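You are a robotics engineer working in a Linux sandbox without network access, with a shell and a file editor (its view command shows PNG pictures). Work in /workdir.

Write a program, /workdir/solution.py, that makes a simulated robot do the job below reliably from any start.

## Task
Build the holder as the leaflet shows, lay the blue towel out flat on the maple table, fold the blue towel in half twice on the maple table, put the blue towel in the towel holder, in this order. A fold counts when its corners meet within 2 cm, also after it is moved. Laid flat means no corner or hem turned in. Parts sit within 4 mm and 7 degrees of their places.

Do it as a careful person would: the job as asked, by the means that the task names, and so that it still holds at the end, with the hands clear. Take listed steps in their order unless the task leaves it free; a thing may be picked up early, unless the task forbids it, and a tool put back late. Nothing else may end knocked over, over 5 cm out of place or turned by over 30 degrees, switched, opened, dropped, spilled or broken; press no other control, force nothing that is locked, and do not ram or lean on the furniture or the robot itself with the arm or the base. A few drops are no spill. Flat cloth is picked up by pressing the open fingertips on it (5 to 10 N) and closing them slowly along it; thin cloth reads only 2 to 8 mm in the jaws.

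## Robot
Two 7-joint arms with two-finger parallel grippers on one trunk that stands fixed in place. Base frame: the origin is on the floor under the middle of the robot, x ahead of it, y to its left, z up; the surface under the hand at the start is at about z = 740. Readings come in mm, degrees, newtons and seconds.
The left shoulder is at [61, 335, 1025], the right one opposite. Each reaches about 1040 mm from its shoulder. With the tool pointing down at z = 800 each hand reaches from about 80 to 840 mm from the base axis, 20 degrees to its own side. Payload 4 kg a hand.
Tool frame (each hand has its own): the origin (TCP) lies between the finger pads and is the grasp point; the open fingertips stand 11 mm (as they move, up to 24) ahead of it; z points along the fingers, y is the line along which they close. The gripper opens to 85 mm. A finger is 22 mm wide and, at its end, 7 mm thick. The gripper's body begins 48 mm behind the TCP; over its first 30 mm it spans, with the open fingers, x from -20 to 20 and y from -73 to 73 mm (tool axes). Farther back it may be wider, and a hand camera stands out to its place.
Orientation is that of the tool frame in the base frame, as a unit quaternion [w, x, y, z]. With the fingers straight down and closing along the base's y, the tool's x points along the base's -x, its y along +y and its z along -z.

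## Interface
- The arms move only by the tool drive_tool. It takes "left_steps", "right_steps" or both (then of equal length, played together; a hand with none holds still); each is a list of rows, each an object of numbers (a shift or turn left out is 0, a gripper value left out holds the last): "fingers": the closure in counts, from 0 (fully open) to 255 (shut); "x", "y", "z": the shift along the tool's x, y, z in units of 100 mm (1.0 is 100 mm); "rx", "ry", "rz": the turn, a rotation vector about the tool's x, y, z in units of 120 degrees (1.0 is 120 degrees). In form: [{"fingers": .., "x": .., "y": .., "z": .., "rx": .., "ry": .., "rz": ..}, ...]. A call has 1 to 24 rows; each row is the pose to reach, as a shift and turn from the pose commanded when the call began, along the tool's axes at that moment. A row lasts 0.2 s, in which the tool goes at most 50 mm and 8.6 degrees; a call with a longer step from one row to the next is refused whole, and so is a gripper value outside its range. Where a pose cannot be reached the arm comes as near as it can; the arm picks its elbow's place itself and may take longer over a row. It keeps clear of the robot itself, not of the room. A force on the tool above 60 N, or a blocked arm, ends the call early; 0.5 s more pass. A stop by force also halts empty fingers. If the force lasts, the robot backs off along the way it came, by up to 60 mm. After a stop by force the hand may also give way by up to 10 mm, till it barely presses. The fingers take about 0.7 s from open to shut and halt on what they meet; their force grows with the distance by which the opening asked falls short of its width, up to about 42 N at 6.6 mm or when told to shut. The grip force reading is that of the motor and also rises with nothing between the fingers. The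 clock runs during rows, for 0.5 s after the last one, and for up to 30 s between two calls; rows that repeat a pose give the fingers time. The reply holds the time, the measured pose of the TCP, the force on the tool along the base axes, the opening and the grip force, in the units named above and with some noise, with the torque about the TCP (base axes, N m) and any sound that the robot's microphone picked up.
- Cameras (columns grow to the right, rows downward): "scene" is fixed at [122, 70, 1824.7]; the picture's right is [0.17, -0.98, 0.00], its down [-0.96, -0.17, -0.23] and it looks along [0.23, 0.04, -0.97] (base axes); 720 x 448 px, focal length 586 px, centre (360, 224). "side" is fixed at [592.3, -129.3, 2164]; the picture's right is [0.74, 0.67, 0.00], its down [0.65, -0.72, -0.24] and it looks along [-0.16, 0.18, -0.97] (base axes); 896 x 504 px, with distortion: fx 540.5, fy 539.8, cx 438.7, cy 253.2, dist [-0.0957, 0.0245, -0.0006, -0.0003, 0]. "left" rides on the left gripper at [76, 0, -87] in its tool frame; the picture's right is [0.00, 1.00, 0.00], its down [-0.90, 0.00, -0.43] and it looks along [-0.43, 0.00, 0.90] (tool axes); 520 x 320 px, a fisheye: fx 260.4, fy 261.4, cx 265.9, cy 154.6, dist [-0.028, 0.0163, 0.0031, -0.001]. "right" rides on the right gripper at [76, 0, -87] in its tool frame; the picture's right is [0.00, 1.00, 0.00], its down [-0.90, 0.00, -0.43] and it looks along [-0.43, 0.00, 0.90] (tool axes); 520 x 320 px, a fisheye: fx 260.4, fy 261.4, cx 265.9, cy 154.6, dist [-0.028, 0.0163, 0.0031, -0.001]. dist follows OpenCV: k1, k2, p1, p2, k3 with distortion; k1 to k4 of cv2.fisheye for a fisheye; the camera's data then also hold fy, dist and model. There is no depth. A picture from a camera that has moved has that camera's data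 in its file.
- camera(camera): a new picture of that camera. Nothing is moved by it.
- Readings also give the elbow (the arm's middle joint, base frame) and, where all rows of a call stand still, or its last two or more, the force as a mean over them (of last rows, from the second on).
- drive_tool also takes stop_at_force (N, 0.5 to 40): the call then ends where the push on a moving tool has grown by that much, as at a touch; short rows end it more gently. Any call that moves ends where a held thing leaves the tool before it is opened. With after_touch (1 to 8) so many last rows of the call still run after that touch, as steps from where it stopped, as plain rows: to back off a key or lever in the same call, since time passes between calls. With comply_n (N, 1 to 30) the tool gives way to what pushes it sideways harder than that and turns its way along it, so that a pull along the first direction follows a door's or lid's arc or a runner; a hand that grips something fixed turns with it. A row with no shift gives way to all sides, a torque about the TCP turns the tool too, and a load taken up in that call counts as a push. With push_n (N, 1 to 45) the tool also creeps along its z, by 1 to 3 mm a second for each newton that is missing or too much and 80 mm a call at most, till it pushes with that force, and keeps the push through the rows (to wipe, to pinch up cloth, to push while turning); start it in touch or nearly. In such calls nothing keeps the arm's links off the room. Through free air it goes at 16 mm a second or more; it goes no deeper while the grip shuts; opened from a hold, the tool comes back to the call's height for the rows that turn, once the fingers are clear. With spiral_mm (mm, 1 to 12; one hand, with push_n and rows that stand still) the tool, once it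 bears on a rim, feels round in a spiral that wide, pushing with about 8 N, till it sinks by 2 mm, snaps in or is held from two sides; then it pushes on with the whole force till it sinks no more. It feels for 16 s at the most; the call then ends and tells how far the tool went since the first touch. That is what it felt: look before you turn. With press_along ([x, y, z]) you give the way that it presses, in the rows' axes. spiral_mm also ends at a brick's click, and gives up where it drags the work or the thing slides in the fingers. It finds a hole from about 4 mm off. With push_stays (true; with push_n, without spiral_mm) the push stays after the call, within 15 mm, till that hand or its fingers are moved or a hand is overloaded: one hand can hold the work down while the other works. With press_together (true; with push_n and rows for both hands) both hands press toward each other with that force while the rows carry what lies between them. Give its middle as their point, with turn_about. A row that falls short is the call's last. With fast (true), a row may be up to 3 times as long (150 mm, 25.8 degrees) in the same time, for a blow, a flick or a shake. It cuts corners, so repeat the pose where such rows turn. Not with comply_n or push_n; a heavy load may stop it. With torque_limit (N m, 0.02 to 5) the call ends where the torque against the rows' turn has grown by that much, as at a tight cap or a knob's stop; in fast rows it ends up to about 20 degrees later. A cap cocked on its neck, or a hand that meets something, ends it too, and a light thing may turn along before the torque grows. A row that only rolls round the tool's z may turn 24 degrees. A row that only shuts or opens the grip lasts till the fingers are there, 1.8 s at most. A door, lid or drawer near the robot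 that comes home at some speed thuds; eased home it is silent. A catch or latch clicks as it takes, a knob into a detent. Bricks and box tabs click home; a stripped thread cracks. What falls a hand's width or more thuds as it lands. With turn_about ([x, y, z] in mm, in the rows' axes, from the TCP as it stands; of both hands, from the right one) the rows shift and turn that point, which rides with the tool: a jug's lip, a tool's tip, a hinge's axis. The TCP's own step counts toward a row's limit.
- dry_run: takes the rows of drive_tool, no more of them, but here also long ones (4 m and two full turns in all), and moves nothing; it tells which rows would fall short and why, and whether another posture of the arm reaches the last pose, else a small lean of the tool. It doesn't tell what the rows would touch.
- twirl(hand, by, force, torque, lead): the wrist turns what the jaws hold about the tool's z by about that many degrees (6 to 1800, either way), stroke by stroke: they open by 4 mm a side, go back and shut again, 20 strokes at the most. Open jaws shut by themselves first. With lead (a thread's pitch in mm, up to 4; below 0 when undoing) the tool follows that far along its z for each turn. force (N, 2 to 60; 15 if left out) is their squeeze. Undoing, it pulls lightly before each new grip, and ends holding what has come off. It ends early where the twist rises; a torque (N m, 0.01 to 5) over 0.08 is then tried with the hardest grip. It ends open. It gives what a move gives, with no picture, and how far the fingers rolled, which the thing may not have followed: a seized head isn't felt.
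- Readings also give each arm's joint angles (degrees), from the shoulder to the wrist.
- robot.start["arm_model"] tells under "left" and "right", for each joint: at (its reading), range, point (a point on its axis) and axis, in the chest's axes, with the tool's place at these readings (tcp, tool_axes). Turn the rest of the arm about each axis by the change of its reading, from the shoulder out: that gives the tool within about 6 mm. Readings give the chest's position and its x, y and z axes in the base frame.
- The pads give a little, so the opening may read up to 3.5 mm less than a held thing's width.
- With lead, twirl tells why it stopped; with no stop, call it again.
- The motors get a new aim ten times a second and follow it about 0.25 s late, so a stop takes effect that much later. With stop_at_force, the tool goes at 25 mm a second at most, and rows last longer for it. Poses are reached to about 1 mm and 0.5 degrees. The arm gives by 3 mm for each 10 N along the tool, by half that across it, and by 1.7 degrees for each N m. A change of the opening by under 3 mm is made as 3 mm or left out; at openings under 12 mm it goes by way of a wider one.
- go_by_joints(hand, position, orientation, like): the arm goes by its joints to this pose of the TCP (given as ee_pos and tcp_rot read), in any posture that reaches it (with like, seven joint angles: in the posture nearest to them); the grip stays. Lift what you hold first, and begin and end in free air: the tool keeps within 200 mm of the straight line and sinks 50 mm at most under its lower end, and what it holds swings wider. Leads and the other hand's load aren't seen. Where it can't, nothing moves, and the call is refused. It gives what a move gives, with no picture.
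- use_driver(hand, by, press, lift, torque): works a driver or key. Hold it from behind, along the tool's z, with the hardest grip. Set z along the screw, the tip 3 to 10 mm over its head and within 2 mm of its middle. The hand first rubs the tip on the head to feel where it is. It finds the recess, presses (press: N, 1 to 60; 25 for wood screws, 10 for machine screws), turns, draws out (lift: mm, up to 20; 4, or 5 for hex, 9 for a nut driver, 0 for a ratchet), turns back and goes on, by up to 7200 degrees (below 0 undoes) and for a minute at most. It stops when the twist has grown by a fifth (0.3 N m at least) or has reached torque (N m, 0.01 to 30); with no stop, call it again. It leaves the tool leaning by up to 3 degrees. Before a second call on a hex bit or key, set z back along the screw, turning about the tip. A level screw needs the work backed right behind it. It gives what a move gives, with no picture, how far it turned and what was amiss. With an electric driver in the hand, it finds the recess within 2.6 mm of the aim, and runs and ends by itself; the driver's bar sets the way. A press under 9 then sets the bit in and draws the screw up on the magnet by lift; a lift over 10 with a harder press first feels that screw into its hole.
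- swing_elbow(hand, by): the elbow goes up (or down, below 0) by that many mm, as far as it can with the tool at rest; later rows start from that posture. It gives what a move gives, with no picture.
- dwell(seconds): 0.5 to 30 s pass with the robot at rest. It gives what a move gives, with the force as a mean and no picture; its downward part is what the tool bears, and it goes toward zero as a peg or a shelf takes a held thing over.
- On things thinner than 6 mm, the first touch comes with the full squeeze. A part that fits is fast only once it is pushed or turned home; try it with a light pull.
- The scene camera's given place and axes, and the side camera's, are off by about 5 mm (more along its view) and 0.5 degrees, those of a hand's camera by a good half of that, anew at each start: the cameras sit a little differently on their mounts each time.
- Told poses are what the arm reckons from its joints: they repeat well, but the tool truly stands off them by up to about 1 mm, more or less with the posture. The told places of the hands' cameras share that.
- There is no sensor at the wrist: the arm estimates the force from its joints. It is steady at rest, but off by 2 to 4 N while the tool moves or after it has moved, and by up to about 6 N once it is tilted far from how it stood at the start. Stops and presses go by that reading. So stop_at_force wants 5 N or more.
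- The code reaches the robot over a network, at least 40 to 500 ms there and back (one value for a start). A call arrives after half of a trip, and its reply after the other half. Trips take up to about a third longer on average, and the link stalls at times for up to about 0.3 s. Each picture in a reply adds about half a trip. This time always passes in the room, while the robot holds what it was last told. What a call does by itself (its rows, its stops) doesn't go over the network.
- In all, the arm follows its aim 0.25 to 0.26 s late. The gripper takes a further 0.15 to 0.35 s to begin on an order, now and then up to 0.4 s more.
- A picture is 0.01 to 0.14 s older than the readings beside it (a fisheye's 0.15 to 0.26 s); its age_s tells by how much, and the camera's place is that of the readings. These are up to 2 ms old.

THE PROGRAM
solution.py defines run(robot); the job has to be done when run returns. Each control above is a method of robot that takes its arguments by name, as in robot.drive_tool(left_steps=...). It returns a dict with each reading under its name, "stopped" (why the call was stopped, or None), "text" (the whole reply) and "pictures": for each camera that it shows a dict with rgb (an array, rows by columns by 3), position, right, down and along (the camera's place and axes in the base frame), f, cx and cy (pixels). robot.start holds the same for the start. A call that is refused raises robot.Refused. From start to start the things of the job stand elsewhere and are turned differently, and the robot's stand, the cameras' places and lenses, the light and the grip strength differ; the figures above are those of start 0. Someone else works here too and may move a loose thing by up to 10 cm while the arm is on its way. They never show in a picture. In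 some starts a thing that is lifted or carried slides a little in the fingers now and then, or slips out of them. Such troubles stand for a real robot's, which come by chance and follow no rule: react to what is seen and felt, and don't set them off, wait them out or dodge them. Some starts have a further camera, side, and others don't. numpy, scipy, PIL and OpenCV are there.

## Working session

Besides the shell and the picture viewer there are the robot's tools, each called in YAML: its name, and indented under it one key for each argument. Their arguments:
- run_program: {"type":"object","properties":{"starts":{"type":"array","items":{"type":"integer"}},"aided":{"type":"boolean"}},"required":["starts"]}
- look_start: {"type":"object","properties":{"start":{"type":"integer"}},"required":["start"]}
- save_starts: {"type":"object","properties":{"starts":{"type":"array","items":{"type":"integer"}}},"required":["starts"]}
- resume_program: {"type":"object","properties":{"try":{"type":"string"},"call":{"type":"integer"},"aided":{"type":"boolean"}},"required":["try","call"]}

Start 0 reads:
clock: 0.0
left_ee_pos: [460.1, 426.1, 1058.8]
left_tcp_rot: [0.0, 0.0, 1.0, 0.0]
left_contact_force: [0.0, 0.0, 0.0]
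left_ft_torque: [0.0, 0.0, 0.0]
left_grip_width: 85.1
left_finger_force: 0.1
left_joint angles: [9.5, 15.0, 30.7, 88.4, -7.7, 78.7, -158.2]
left_elbow: [170.9, 318.0, 1429.9]
right_ee_pos: [458.9, -26.4, 988.0]
right_tcp_rot: [0.0, 0.0, 1.0, 0.0]
right_contact_force: [0.0, 0.0, 0.0]
right_ft_torque: [0.0, 0.0, 0.0]
right_grip_width: 85.1
right_finger_force: 0.0
right_joint angles: [32.1, 29.2, -8.2, 78.9, 4.2, 72.3, 139.4]
right_elbow: [235.9, -226.0, 1392.8]
chest position: [-0.0, 0.0, 1024.8]
chest axes: [[1.0, 0.0, 0.0], [0.0, 1.0, 0.0], [0.0, 0.0, 1.0]]
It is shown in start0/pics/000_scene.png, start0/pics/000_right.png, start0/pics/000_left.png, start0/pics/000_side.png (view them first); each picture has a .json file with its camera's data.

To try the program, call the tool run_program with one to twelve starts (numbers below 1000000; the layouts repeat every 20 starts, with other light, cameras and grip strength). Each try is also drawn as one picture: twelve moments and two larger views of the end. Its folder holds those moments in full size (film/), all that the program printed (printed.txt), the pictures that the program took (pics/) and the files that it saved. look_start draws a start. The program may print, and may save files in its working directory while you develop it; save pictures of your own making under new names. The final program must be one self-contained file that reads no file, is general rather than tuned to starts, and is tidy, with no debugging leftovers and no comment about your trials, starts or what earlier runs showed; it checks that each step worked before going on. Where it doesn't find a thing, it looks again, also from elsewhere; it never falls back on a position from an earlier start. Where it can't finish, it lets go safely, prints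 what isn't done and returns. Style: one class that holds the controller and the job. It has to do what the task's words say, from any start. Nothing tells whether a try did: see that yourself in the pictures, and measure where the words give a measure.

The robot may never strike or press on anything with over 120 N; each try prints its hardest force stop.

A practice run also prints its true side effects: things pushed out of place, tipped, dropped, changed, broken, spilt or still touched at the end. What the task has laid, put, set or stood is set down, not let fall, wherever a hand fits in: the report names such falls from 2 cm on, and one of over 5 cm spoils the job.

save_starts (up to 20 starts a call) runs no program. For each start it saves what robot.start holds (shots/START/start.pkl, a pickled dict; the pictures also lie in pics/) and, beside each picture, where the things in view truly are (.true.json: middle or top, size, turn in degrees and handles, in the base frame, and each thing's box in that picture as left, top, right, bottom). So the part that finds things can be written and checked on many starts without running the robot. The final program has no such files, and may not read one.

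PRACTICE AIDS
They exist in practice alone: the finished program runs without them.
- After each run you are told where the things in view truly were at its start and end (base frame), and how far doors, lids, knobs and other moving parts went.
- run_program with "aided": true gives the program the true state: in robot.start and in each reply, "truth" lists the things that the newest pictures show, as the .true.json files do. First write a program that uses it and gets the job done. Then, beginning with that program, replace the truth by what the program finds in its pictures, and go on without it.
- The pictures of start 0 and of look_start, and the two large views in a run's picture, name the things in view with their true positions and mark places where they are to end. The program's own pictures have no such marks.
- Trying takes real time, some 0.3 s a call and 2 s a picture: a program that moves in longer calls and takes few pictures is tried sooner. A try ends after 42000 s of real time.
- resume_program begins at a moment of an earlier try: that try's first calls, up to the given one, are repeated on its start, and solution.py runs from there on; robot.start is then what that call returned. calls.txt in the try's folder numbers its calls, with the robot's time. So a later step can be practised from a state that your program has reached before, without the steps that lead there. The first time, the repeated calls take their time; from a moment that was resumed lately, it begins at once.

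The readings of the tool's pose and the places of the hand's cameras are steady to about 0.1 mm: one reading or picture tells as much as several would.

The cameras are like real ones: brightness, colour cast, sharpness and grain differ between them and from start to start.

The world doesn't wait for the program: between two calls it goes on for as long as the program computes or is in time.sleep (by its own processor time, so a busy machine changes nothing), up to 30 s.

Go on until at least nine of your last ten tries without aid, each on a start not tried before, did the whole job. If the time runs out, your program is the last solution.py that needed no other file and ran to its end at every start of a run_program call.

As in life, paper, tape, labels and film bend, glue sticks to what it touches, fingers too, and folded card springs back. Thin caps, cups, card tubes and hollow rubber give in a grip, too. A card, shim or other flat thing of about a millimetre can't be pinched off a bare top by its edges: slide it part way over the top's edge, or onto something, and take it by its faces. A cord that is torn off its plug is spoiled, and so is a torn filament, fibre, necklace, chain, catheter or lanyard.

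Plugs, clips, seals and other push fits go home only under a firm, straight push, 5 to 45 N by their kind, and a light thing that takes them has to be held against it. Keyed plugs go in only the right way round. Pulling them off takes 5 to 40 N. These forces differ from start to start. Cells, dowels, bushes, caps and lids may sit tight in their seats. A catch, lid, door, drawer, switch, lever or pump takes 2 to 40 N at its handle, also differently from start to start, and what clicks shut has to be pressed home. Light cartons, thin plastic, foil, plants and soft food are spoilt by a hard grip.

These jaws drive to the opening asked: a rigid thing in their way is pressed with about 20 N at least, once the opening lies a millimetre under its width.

```bash
cd /workdir; ls -laR . | head -50; cat start0/pics/*.json; nproc; free -g; python3 -c "import cv2, scipy, numpy; print(cv2.__version__, scipy.__version__, numpy.__version__)"; python3 --version
```

```text
.:
total 16
drwxr-xr-x  4 agent agent 4096 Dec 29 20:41 .
drwxr-xr-x 22 root  root  4096 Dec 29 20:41 ..
drwxr-xr-x  2 agent agent 4096 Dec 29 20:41 pics
drwxr-xr-x  3 agent agent 4096 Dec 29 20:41 start0

./pics:
total 8
drwxr-xr-x 2 agent agent 4096 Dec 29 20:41 .
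drwxr-xr-x 4 agent agent 4096 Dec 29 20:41 ..

./start0:
total 12
drwxr-xr-x 3 agent agent 4096 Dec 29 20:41 .
drwxr-xr-x 4 agent agent 4096 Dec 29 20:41 ..
drwxr-xr-x 2 agent agent 4096 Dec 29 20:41 pics

./start0/pics:
total 1644
drwxr-xr-x 2 agent agent   4096 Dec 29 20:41 .
drwxr-xr-x 3 agent agent   4096 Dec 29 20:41 ..
-rw-r--r-- 1 agent agent    267 Jan  1  1970 000_left.json
-rw-r--r-- 1 agent agent 208842 Jan  1  1970 000_left.png
-rw-r--r-- 1 agent agent    266 Jan  1  1970 000_right.json
-rw-r--r-- 1 agent agent 242994 Jan  1  1970 000_right.png
-rw-r--r-- 1 agent agent    194 Jan  1  1970 000_scene.json
-rw-r--r-- 1 agent agent 519006 Jan  1  1970 000_scene.png
-rw-r--r-- 1 agent agent    276 Jan  1  1970 000_side.json
-rw-r--r-- 1 agent agent 680966 Jan  1  1970 000_side.png
{"position": [383.7, 425.7, 1144.8], "right": [-0.0002, 1.0, 0.0012], "down": [0.9022, -0.0003, 0.4311], "along": [0.4311, 0.0011, -0.9022], "f": 260.4, "cx": 265.9, "cy": 154.6, "fy": 261.4, "dist": [-0.028, 0.0163, 0.0031, -0.001], "model": "fisheye", "age_s": 0.2}{"position": [382.5, -26.4, 1074.5], "right": [0.0001, 1.0, 0.0003], "down": [0.9024, -0.0002, 0.431], "along": [0.431, 0.0003, -0.9024], "f": 260.4, "cx": 265.9, "cy": 154.6, "fy": 261.4, "dist": [-0.028, 0.0163, 0.0031, -0.001], "model": "fisheye", "age_s": 0.177}{"position": [122.0, 70.0, 1824.7], "right": [0.1748, -0.9846, 0.0], "down": [-0.9581, -0.1701, -0.2306], "along": [0.2271, 0.0403, -0.973], "f": 586.0, "cx": 360.0, "cy": 224.0, "age_s": 0.045}{"position": [592.3, -129.3, 2164.0], "right": [0.7388, 0.6739, 0.0], "down": [0.6541, -0.7171, -0.2406], "along": [-0.1621, 0.1778, -0.9706], "f": 540.5, "cx": 438.7, "cy": 253.2, "fy": 539.8, "dist": [-0.0957, 0.0245, -0.0006, -0.0003, 0], "model": "radial", "age_s": 0.021}2
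               total        used        free      shared  buff/cache   available
Mem:               3           0           3           0           0           3
Swap:              0           0           0
4.12.0 1.16.1 2.3.5
Python 3.13.15
```

View /workdir/start0/pics/000_scene.png

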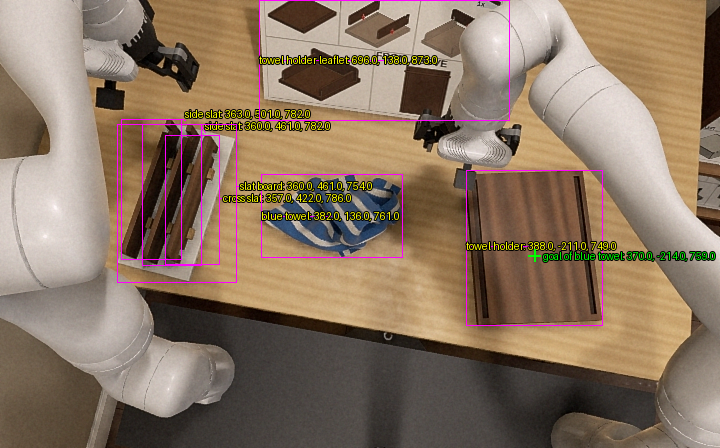

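View /workdir/start0/pics/000_side.png

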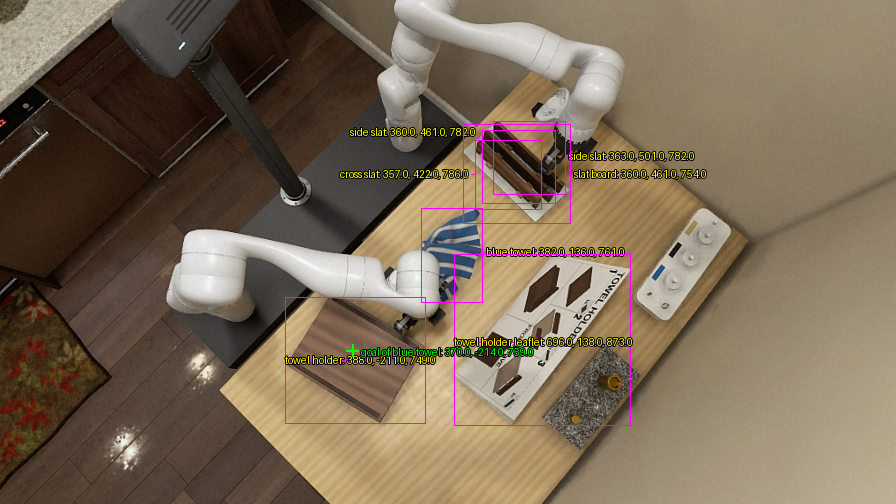

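View /workdir/start0/pics/000_left.png

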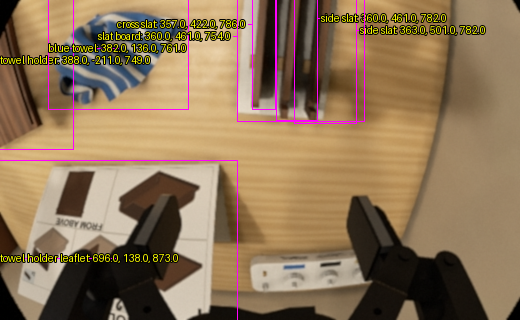

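View /workdir/start0/pics/000_right.png

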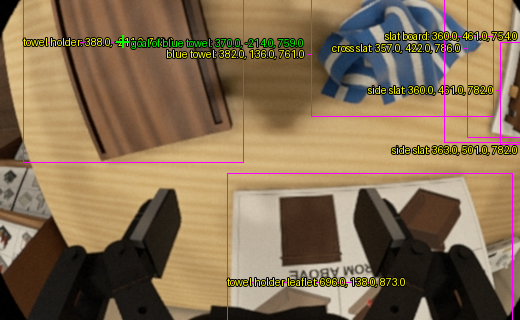

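save_starts:
  starts: [0,1,2,3,4,5,6,7,8,9,10,11,12,13,14,15,16,17,18,19]

```text
shots/0: start.pkl, pics/000_scene.true.json, pics/000_right.true.json, pics/000_left.true.json, pics/000_side.true.json
shots/1: start.pkl, pics/000_scene.true.json, pics/000_right.true.json, pics/000_left.true.json, pics/000_side.true.json
shots/2: start.pkl, pics/000_scene.true.json, pics/000_right.true.json, pics/000_left.true.json, pics/000_side.true.json
shots/3: start.pkl, pics/000_scene.true.json, pics/000_right.true.json, pics/000_left.true.json, pics/000_side.true.json
shots/4: start.pkl, pics/000_scene.true.json, pics/000_right.true.json, pics/000_left.true.json, pics/000_side.true.json
shots/5: start.pkl, pics/000_scene.true.json, pics/000_right.true.json, pics/000_left.true.json, pics/000_side.true.json
shots/6: start.pkl, pics/000_scene.true.json, pics/000_right.true.json, pics/000_left.true.json, pics/000_side.true.json
shots/7: start.pkl, pics/000_scene.true.json, pics/000_right.true.json, pics/000_left.true.json, pics/000_side.true.json
shots/8: start.pkl, pics/000_scene.true.json, pics/000_right.true.json, pics/000_left.true.json, pics/000_side.true.json
shots/9: start.pkl, pics/000_scene.true.json, pics/000_right.true.json, pics/000_left.true.json, pics/000_side.true.json
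shots/10: start.pkl, pics/000_scene.true.json, pics/000_right.true.json, pics/000_left.true.json, pics/000_side.true.json
shots/11: start.pkl, pics/000_scene.true.json, pics/000_right.true.json, pics/000_left.true.json, pics/000_side.true.json
shots/12: start.pkl, pics/000_scene.true.json, pics/000_right.true.json, pics/000_left.true.json, pics/000_side.true.json
shots/13: start.pkl, pics/000_scene.true.json, pics/000_right.true.json, pics/000_left.true.json, pics/000_side.true.json
shots/14: start.pkl, pics/000_scene.true.json, pics/000_right.true.json, pics/000_left.true.json, pics/000_side.true.json
shots/15: start.pkl, pics/000_scene.true.json, pics/000_right.true.json, pics/000_left.true.json, pics/000_side.true.json
shots/16: start.pkl, pics/000_scene.true.json, pics/000_right.true.json, pics/000_left.true.json, pics/000_side.true.json
shots/17: start.pkl, pics/000_scene.true.json, pics/000_right.true.json, pics/000_left.true.json, pics/000_side.true.json
shots/18: start.pkl, pics/000_scene.true.json, pics/000_right.true.json, pics/000_left.true.json, pics/000_side.true.json
shots/19: start.pkl, pics/000_scene.true.json, pics/000_right.true.json, pics/000_left.true.json, pics/000_side.true.json
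```

```bash
cd /workdir; ls shots/0/pics; cat shots/0/pics/000_scene.true.json; echo; cat shots/0/pics/000_side.true.json; python3 -c "
import pickle
d=pickle.load(open('shots/0/start.pkl','rb'))
for k,v in d.items():
    if k=='pictures':
        for c,p in v.items(): print(c,{a:(b.shape if hasattr(b,'shape') else b) for a,b in p.items()})
    else: print(k,repr(v))
"
```

```text
000_left.json
000_left.png
000_left.true.json
000_right.json
000_right.png
000_right.true.json
000_scene.json
000_scene.png
000_scene.true.json
000_side.json
000_side.png
000_side.true.json
{"time_s": 0.0, "things": [{"name": "towel holder", "centre": [388.0, -211.0, 749.0], "size": [224.0, 284.0, 19.0], "yaw": -78.0, "tilt": 0, "foot_top_z": [740.0, 759.0], "box": [466, 170, 602, 325]}, {"name": "side slat", "centre": [363.0, 501.0, 782.0], "size": [10.0, 260.0, 60.0], "yaw": -94.0, "tilt": 0, "foot_top_z": [752.0, 812.0], "box": [121, 119, 181, 259]}, {"name": "side slat", "centre": [360.0, 461.0, 782.0], "size": [10.0, 260.0, 60.0], "yaw": -94.0, "tilt": 0, "foot_top_z": [752.0, 812.0], "box": [142, 124, 201, 265]}, {"name": "cross slat", "centre": [357.0, 422.0, 786.0], "size": [10.0, 236.0, 68.0], "yaw": -94.0, "tilt": 0, "foot_top_z": [752.0, 820.0], "box": [165, 135, 219, 264]}, {"name": "blue towel", "centre": [382.0, 136.0, 761.0], "corners": [[330.0, 95.0, 744.0], [458.0, 46.0, 741.0], [445.0, 213.0, 759.0], [352.0, 297.0, 741.0]], "top_z": 811.0, "own_corners": [[458.0, 46.0, 741.0], [402.0, 133.0, 741.0], [352.0, 297.0, 741.0], [470.0, 141.0, 741.0]], "lies_open": 0.27, "box": [261, 174, 402, 257]}, {"name": "maple table", "top": [585.0, 120.0, 740.0], "size": [1260.0, 780.0], "yaw": -90.0}, {"name": "towel holder", "top": [370.0, -214.0, 759.0], "size": [180.0, 240.0], "yaw": -78.0},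 {"name": "towel holder leaflet", "centre": [696.0, 138.0, 873.0], "size": [420.0, 193.0, 265.0], "yaw": -88.0, "tilt": 0, "foot_top_z": [740.0, 1005.0], "box": [259, 0, 509, 120]}, {"name": "slat board", "centre": [360.0, 461.0, 754.0], "size": [140.0, 290.0, 28.0], "yaw": -94.0, "tilt": 0, "foot_top_z": [740.0, 768.0], "box": [117, 124, 236, 282]}]}
{"time_s": 0.0, "things": [{"name": "towel holder", "centre": [388.0, -211.0, 749.0], "size": [224.0, 284.0, 19.0], "yaw": -78.0, "tilt": 0, "foot_top_z": [740.0, 759.0], "box": [285, 297, 425, 423]}, {"name": "side slat", "centre": [363.0, 501.0, 782.0], "size": [10.0, 260.0, 60.0], "yaw": -94.0, "tilt": 0, "foot_top_z": [752.0, 812.0], "box": [493, 121, 565, 194]}, {"name": "side slat", "centre": [360.0, 461.0, 782.0], "size": [10.0, 260.0, 60.0], "yaw": -94.0, "tilt": 0, "foot_top_z": [752.0, 812.0], "box": [482, 130, 555, 203]}, {"name": "cross slat", "centre": [357.0, 422.0, 786.0], "size": [10.0, 236.0, 68.0], "yaw": -94.0, "tilt": 0, "foot_top_z": [752.0, 820.0], "box": [475, 140, 541, 209]}, {"name": "blue towel", "centre": [382.0, 136.0, 761.0], "corners": [[330.0, 95.0, 744.0], [458.0, 46.0, 741.0], [445.0, 213.0, 759.0], [352.0, 297.0, 741.0]], "top_z": 811.0, "own_corners": [[458.0, 46.0, 741.0], [402.0, 133.0, 741.0], [352.0, 297.0, 741.0], [470.0, 141.0, 741.0]], "lies_open": 0.27, "box": [421, 208, 482, 302]}, {"name": "maple table", "top": [585.0, 120.0, 740.0], "size": [1260.0, 780.0], "yaw": -90.0}, {"name": "towel holder", "top": [370.0, -214.0, 759.0], "size": [180.0, 240.0], "yaw": -78.0}, {"name": "towel holder leaflet", "centre": [696.0, 138.0, 873.0], "size": [420.0, 193.0, 265.0], "yaw": -88.0, "tilt": 0, "foot_top_z": [740.0, 1005.0], "box": [454, 254, 630, 425]}, {"name": "slat board", "centre": [360.0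, 461.0, 754.0], "size": [140.0, 290.0, 28.0], "yaw": -94.0, "tilt": 0, "foot_top_z": [740.0, 768.0], "box": [463, 124, 570, 223]}]}stopped None
text 'clock: 0.0\nleft_ee_pos: [460.1, 426.1, 1058.8]\nleft_tcp_rot: [0.0, 0.0, 1.0, 0.0]\nleft_contact_force: [0.0, 0.0, 0.0]\nleft_ft_torque: [0.0, 0.0, 0.0]\nleft_grip_width: 85.1\nleft_finger_force: 0.1\nleft_joint angles: [9.5, 15.0, 30.7, 88.4, -7.7, 78.7, -158.2]\nleft_elbow: [170.9, 318.0, 1429.9]\nright_ee_pos: [458.9, -26.4, 988.0]\nright_tcp_rot: [0.0, 0.0, 1.0, 0.0]\nright_contact_force: [0.0, 0.0, 0.0]\nright_ft_torque: [0.0, 0.0, 0.0]\nright_grip_width: 85.1\nright_finger_force: 0.0\nright_joint angles: [32.1, 29.2, -8.2, 78.9, 4.2, 72.3, 139.4]\nright_elbow: [235.9, -226.0, 1392.8]\nchest position: [-0.0, 0.0, 1024.8]\nchest axes: [[1.0, 0.0, 0.0], [0.0, 1.0, 0.0], [0.0, 0.0, 1.0]]'
clock 0.0
left_ee_pos [460.1, 426.1, 1058.8]
left_tcp_rot [0.0, 0.0, 1.0, 0.0]
left_contact_force [0.0, 0.0, 0.0]
left_ft_torque [0.0, 0.0, 0.0]
left_grip_width 85.1
left_finger_force 0.1
left_joint angles [9.5, 15.0, 30.7, 88.4, -7.7, 78.7, -158.2]
left_elbow [170.9, 318.0, 1429.9]
right_ee_pos [458.9, -26.4, 988.0]
right_tcp_rot [0.0, 0.0, 1.0, 0.0]
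right_contact_force [0.0, 0.0, 0.0]
right_ft_torque [0.0, 0.0, 0.0]
right_grip_width 85.1
right_finger_force 0.0
right_joint angles [32.1, 29.2, -8.2, 78.9, 4.2, 72.3, 139.4]
right_elbow [235.9, -226.0, 1392.8]
chest position [-0.0, 0.0, 1024.8]
chest axes [[1.0, 0.0, 0.0], [0.0, 1.0, 0.0], [0.0, 0.0, 1.0]]
scene {'position': (3,), 'right': (3,), 'down': (3,), 'along': (3,), 'f': 586.0, 'cx': 360.0, 'cy': 224.0, 'age_s': 0.045, 'rgb': (448, 720, 3)}
right {'position': (3,), 'right': (3,), 'down': (3,), 'along': (3,), 'f': 260.4, 'cx': 265.9, 'cy': 154.6, 'fy': 261.4, 'dist': (4,), 'model': 'fisheye', 'age_s': 0.177, 'rgb': (320, 520, 3)}
left {'position': (3,), 'right': (3,), 'down': (3,), 'along': (3,), 'f': 260.4, 'cx': 265.9, 'cy': 154.6, 'fy': 261.4, 'dist': (4,), 'model': 'fisheye', 'age_s': 0.2, 'rgb': (320, 520, 3)}
side {'position': (3,), 'right': (3,), 'down': (3,), 'along': (3,), 'f': 540.5, 'cx': 438.7, 'cy': 253.2, 'fy': 539.8, 'dist': (5,), 'model': 'radial', 'age_s': 0.021, 'rgb': (504, 896, 3)}
arm_model {'left': {'at': [9.53, 14.96, 30.69, 88.41, -7.73, 78.71, -158.19], 'range': [[-175.0, 175.0], [-126.0, 126.0], [-175.0, 175.0], [2.0, 145.0], [-175.0, 175.0], [-117.0, 117.0], [-175.0, 175.0]], 'point': [[60.0, 330.0, -128.4], [60.9, 335.3, 0.0], [115.5, 332.6, 203.2], [171.3, 317.7, 405.7], [363.3, 387.7, 364.2], [459.8, 426.1, 343.5], [460.0, 426.0, 176.0]], 'axis': [[0.0, 0.0, -1.0], [0.1656, 0.9862, 0.0], [0.2546, -0.0428, 0.9661], [-0.3439, 0.9297, 0.1318], [0.9106, 0.3644, -0.195], [-0.3716, 0.9284, -0.0002], [0.0008, 0.0002, -1.0]], 'slides': [False, False, False, False, False, False, False], 'tcp': [460.1, 426.0, 34.0], 'tool_axes': [[-1.0, 0.0, -0.0008], [0.0, 1.0, 0.0002], [0.0008, 0.0002, -1.0]]}, 'right': {'at': [32.11, 29.16, -8.21, 78.87, 4.21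, 72.28, 139.39], 'range': [[-175.0, 175.0], [-126.0, 126.0], [-175.0, 175.0], [2.0, 145.0], [-175.0, 175.0], [-117.0, 117.0], [-175.0, 175.0]], 'point': [[60.0, -330.0, -128.4], [62.9, -334.6, 0.0], [153.1, -285.5, 183.7], [235.9, -226.1, 367.9], [382.6, -92.0, 304.9], [459.2, -26.3, 272.6], [459.1, -26.2, 105.1]], 'axis': [[0.0, 0.0, 1.0], [-0.5316, 0.847, 0.0], [-0.4127, -0.259, -0.8733], [-0.6317, 0.7721, 0.0696], [-0.7235, -0.6195, 0.3045], [-0.6505, 0.7595, -0.0004], [-0.0002, 0.0004, 1.0]], 'slides': [False, False, False, False, False, False, False], 'tcp': [459.1, -26.3, -36.9], 'tool_axes': [[-1.0, 0.0006, -0.0002], [0.0006, 1.0, -0.0004], [0.0002, -0.0004, -1.0]]}}
```

```bash
cd /workdir; mkdir -p v; python3 -c "
import pickle, cv2, numpy as np
for g in range(0,20,4):
    ims=[]
    for s in range(g,g+4):
        d=pickle.load(open(f'shots/{s}/start.pkl','rb'))
        im=np.array(d['pictures']['scene']['rgb'])[:,:,::-1].copy()
        print(s, im.shape, list(d['pictures']), d['pictures']['scene']['position'], d['pictures']['scene']['f'], d['pictures']['scene'].get('dist'))
        im=cv2.resize(im,(720,448))
        cv2.putText(im,str(s),(10,30),0,1,(0,0,255),2)
        ims.append(im)
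    cv2.imwrite(f'v/m{g}.png',np.vstack([np.hstack(ims[:2]),np.hstack(ims[2:])]))
"
```

```text
0 (448, 720, 3) ['scene', 'right', 'left', 'side'] [ 122.    70.  1824.7] 586.0 None
1 (448, 720, 3) ['scene', 'right', 'left', 'side'] [ 170.1  -71.5 1833.2] 402.2 None
2 (448, 720, 3) ['scene', 'right', 'left', 'side'] [ 589.6   94.3 1821.4] 615.4 None
3 (448, 720, 3) ['scene', 'right', 'left', 'side'] [ 531.   -84.2 1828.8] 401.3 None
4 (448, 720, 3) ['scene', 'right', 'left', 'side'] [ 375.5 -191.5 2210.6] 516.9 None
5 (448, 720, 3) ['scene', 'right', 'left', 'side'] [ 580.2 -170.1 1807.2] 386.9 None
6 (448, 720, 3) ['scene', 'right', 'left', 'side'] [-1.2000e+00  2.2060e+02  2.1418e+03] 615.4 None
7 (448, 720, 3) ['scene', 'right', 'left', 'side'] [ 173.3   17.  1798.4] 449.2 None
8 (448, 720, 3) ['scene', 'right', 'left', 'side'] [ 241.7  165.8 2176.3] 590.9 None
9 (448, 720, 3) ['scene', 'right', 'left', 'side'] [ 457.6   95.9 1838.4] 603.5 None
10 (448, 720, 3) ['scene', 'right', 'left', 'side'] [   2.7   15.1 1479.3] 329.6 None
11 (448, 720, 3) ['scene', 'right', 'left', 'side'] [  -3.7   21.4 1763.6] 587.7 None
12 (448, 720, 3) ['scene', 'right', 'left', 'side'] [ 737.5 -123.7 2126.3] 615.4 None
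13 (448, 720, 3) ['scene', 'right', 'left', 'side'] [ 615.3   78.  1830.6] 502.2 None
14 (448, 720, 3) ['scene', 'right', 'left', 'side'] [  41.9  -91.  1756.7] 483.4 None
15 (448, 720, 3) ['scene', 'right', 'left', 'side'] [ 133.4    9.5 1805.4] 529.3 None
16 (448, 720, 3) ['scene', 'right', 'left', 'side'] [ 490.6 -123.5 1810.7] 372.6 None
17 (448, 720, 3) ['scene', 'right', 'left', 'side'] [-141.5  322.9 2081.7] 615.4 None
18 (448, 720, 3) ['scene', 'right', 'left', 'side'] [ 389.8  -59.7 1844.6] 394.0 None
19 (448, 720, 3) ['scene', 'right', 'left', 'side'] [ 502.3  114.7 1827. ] 484.3 None
```

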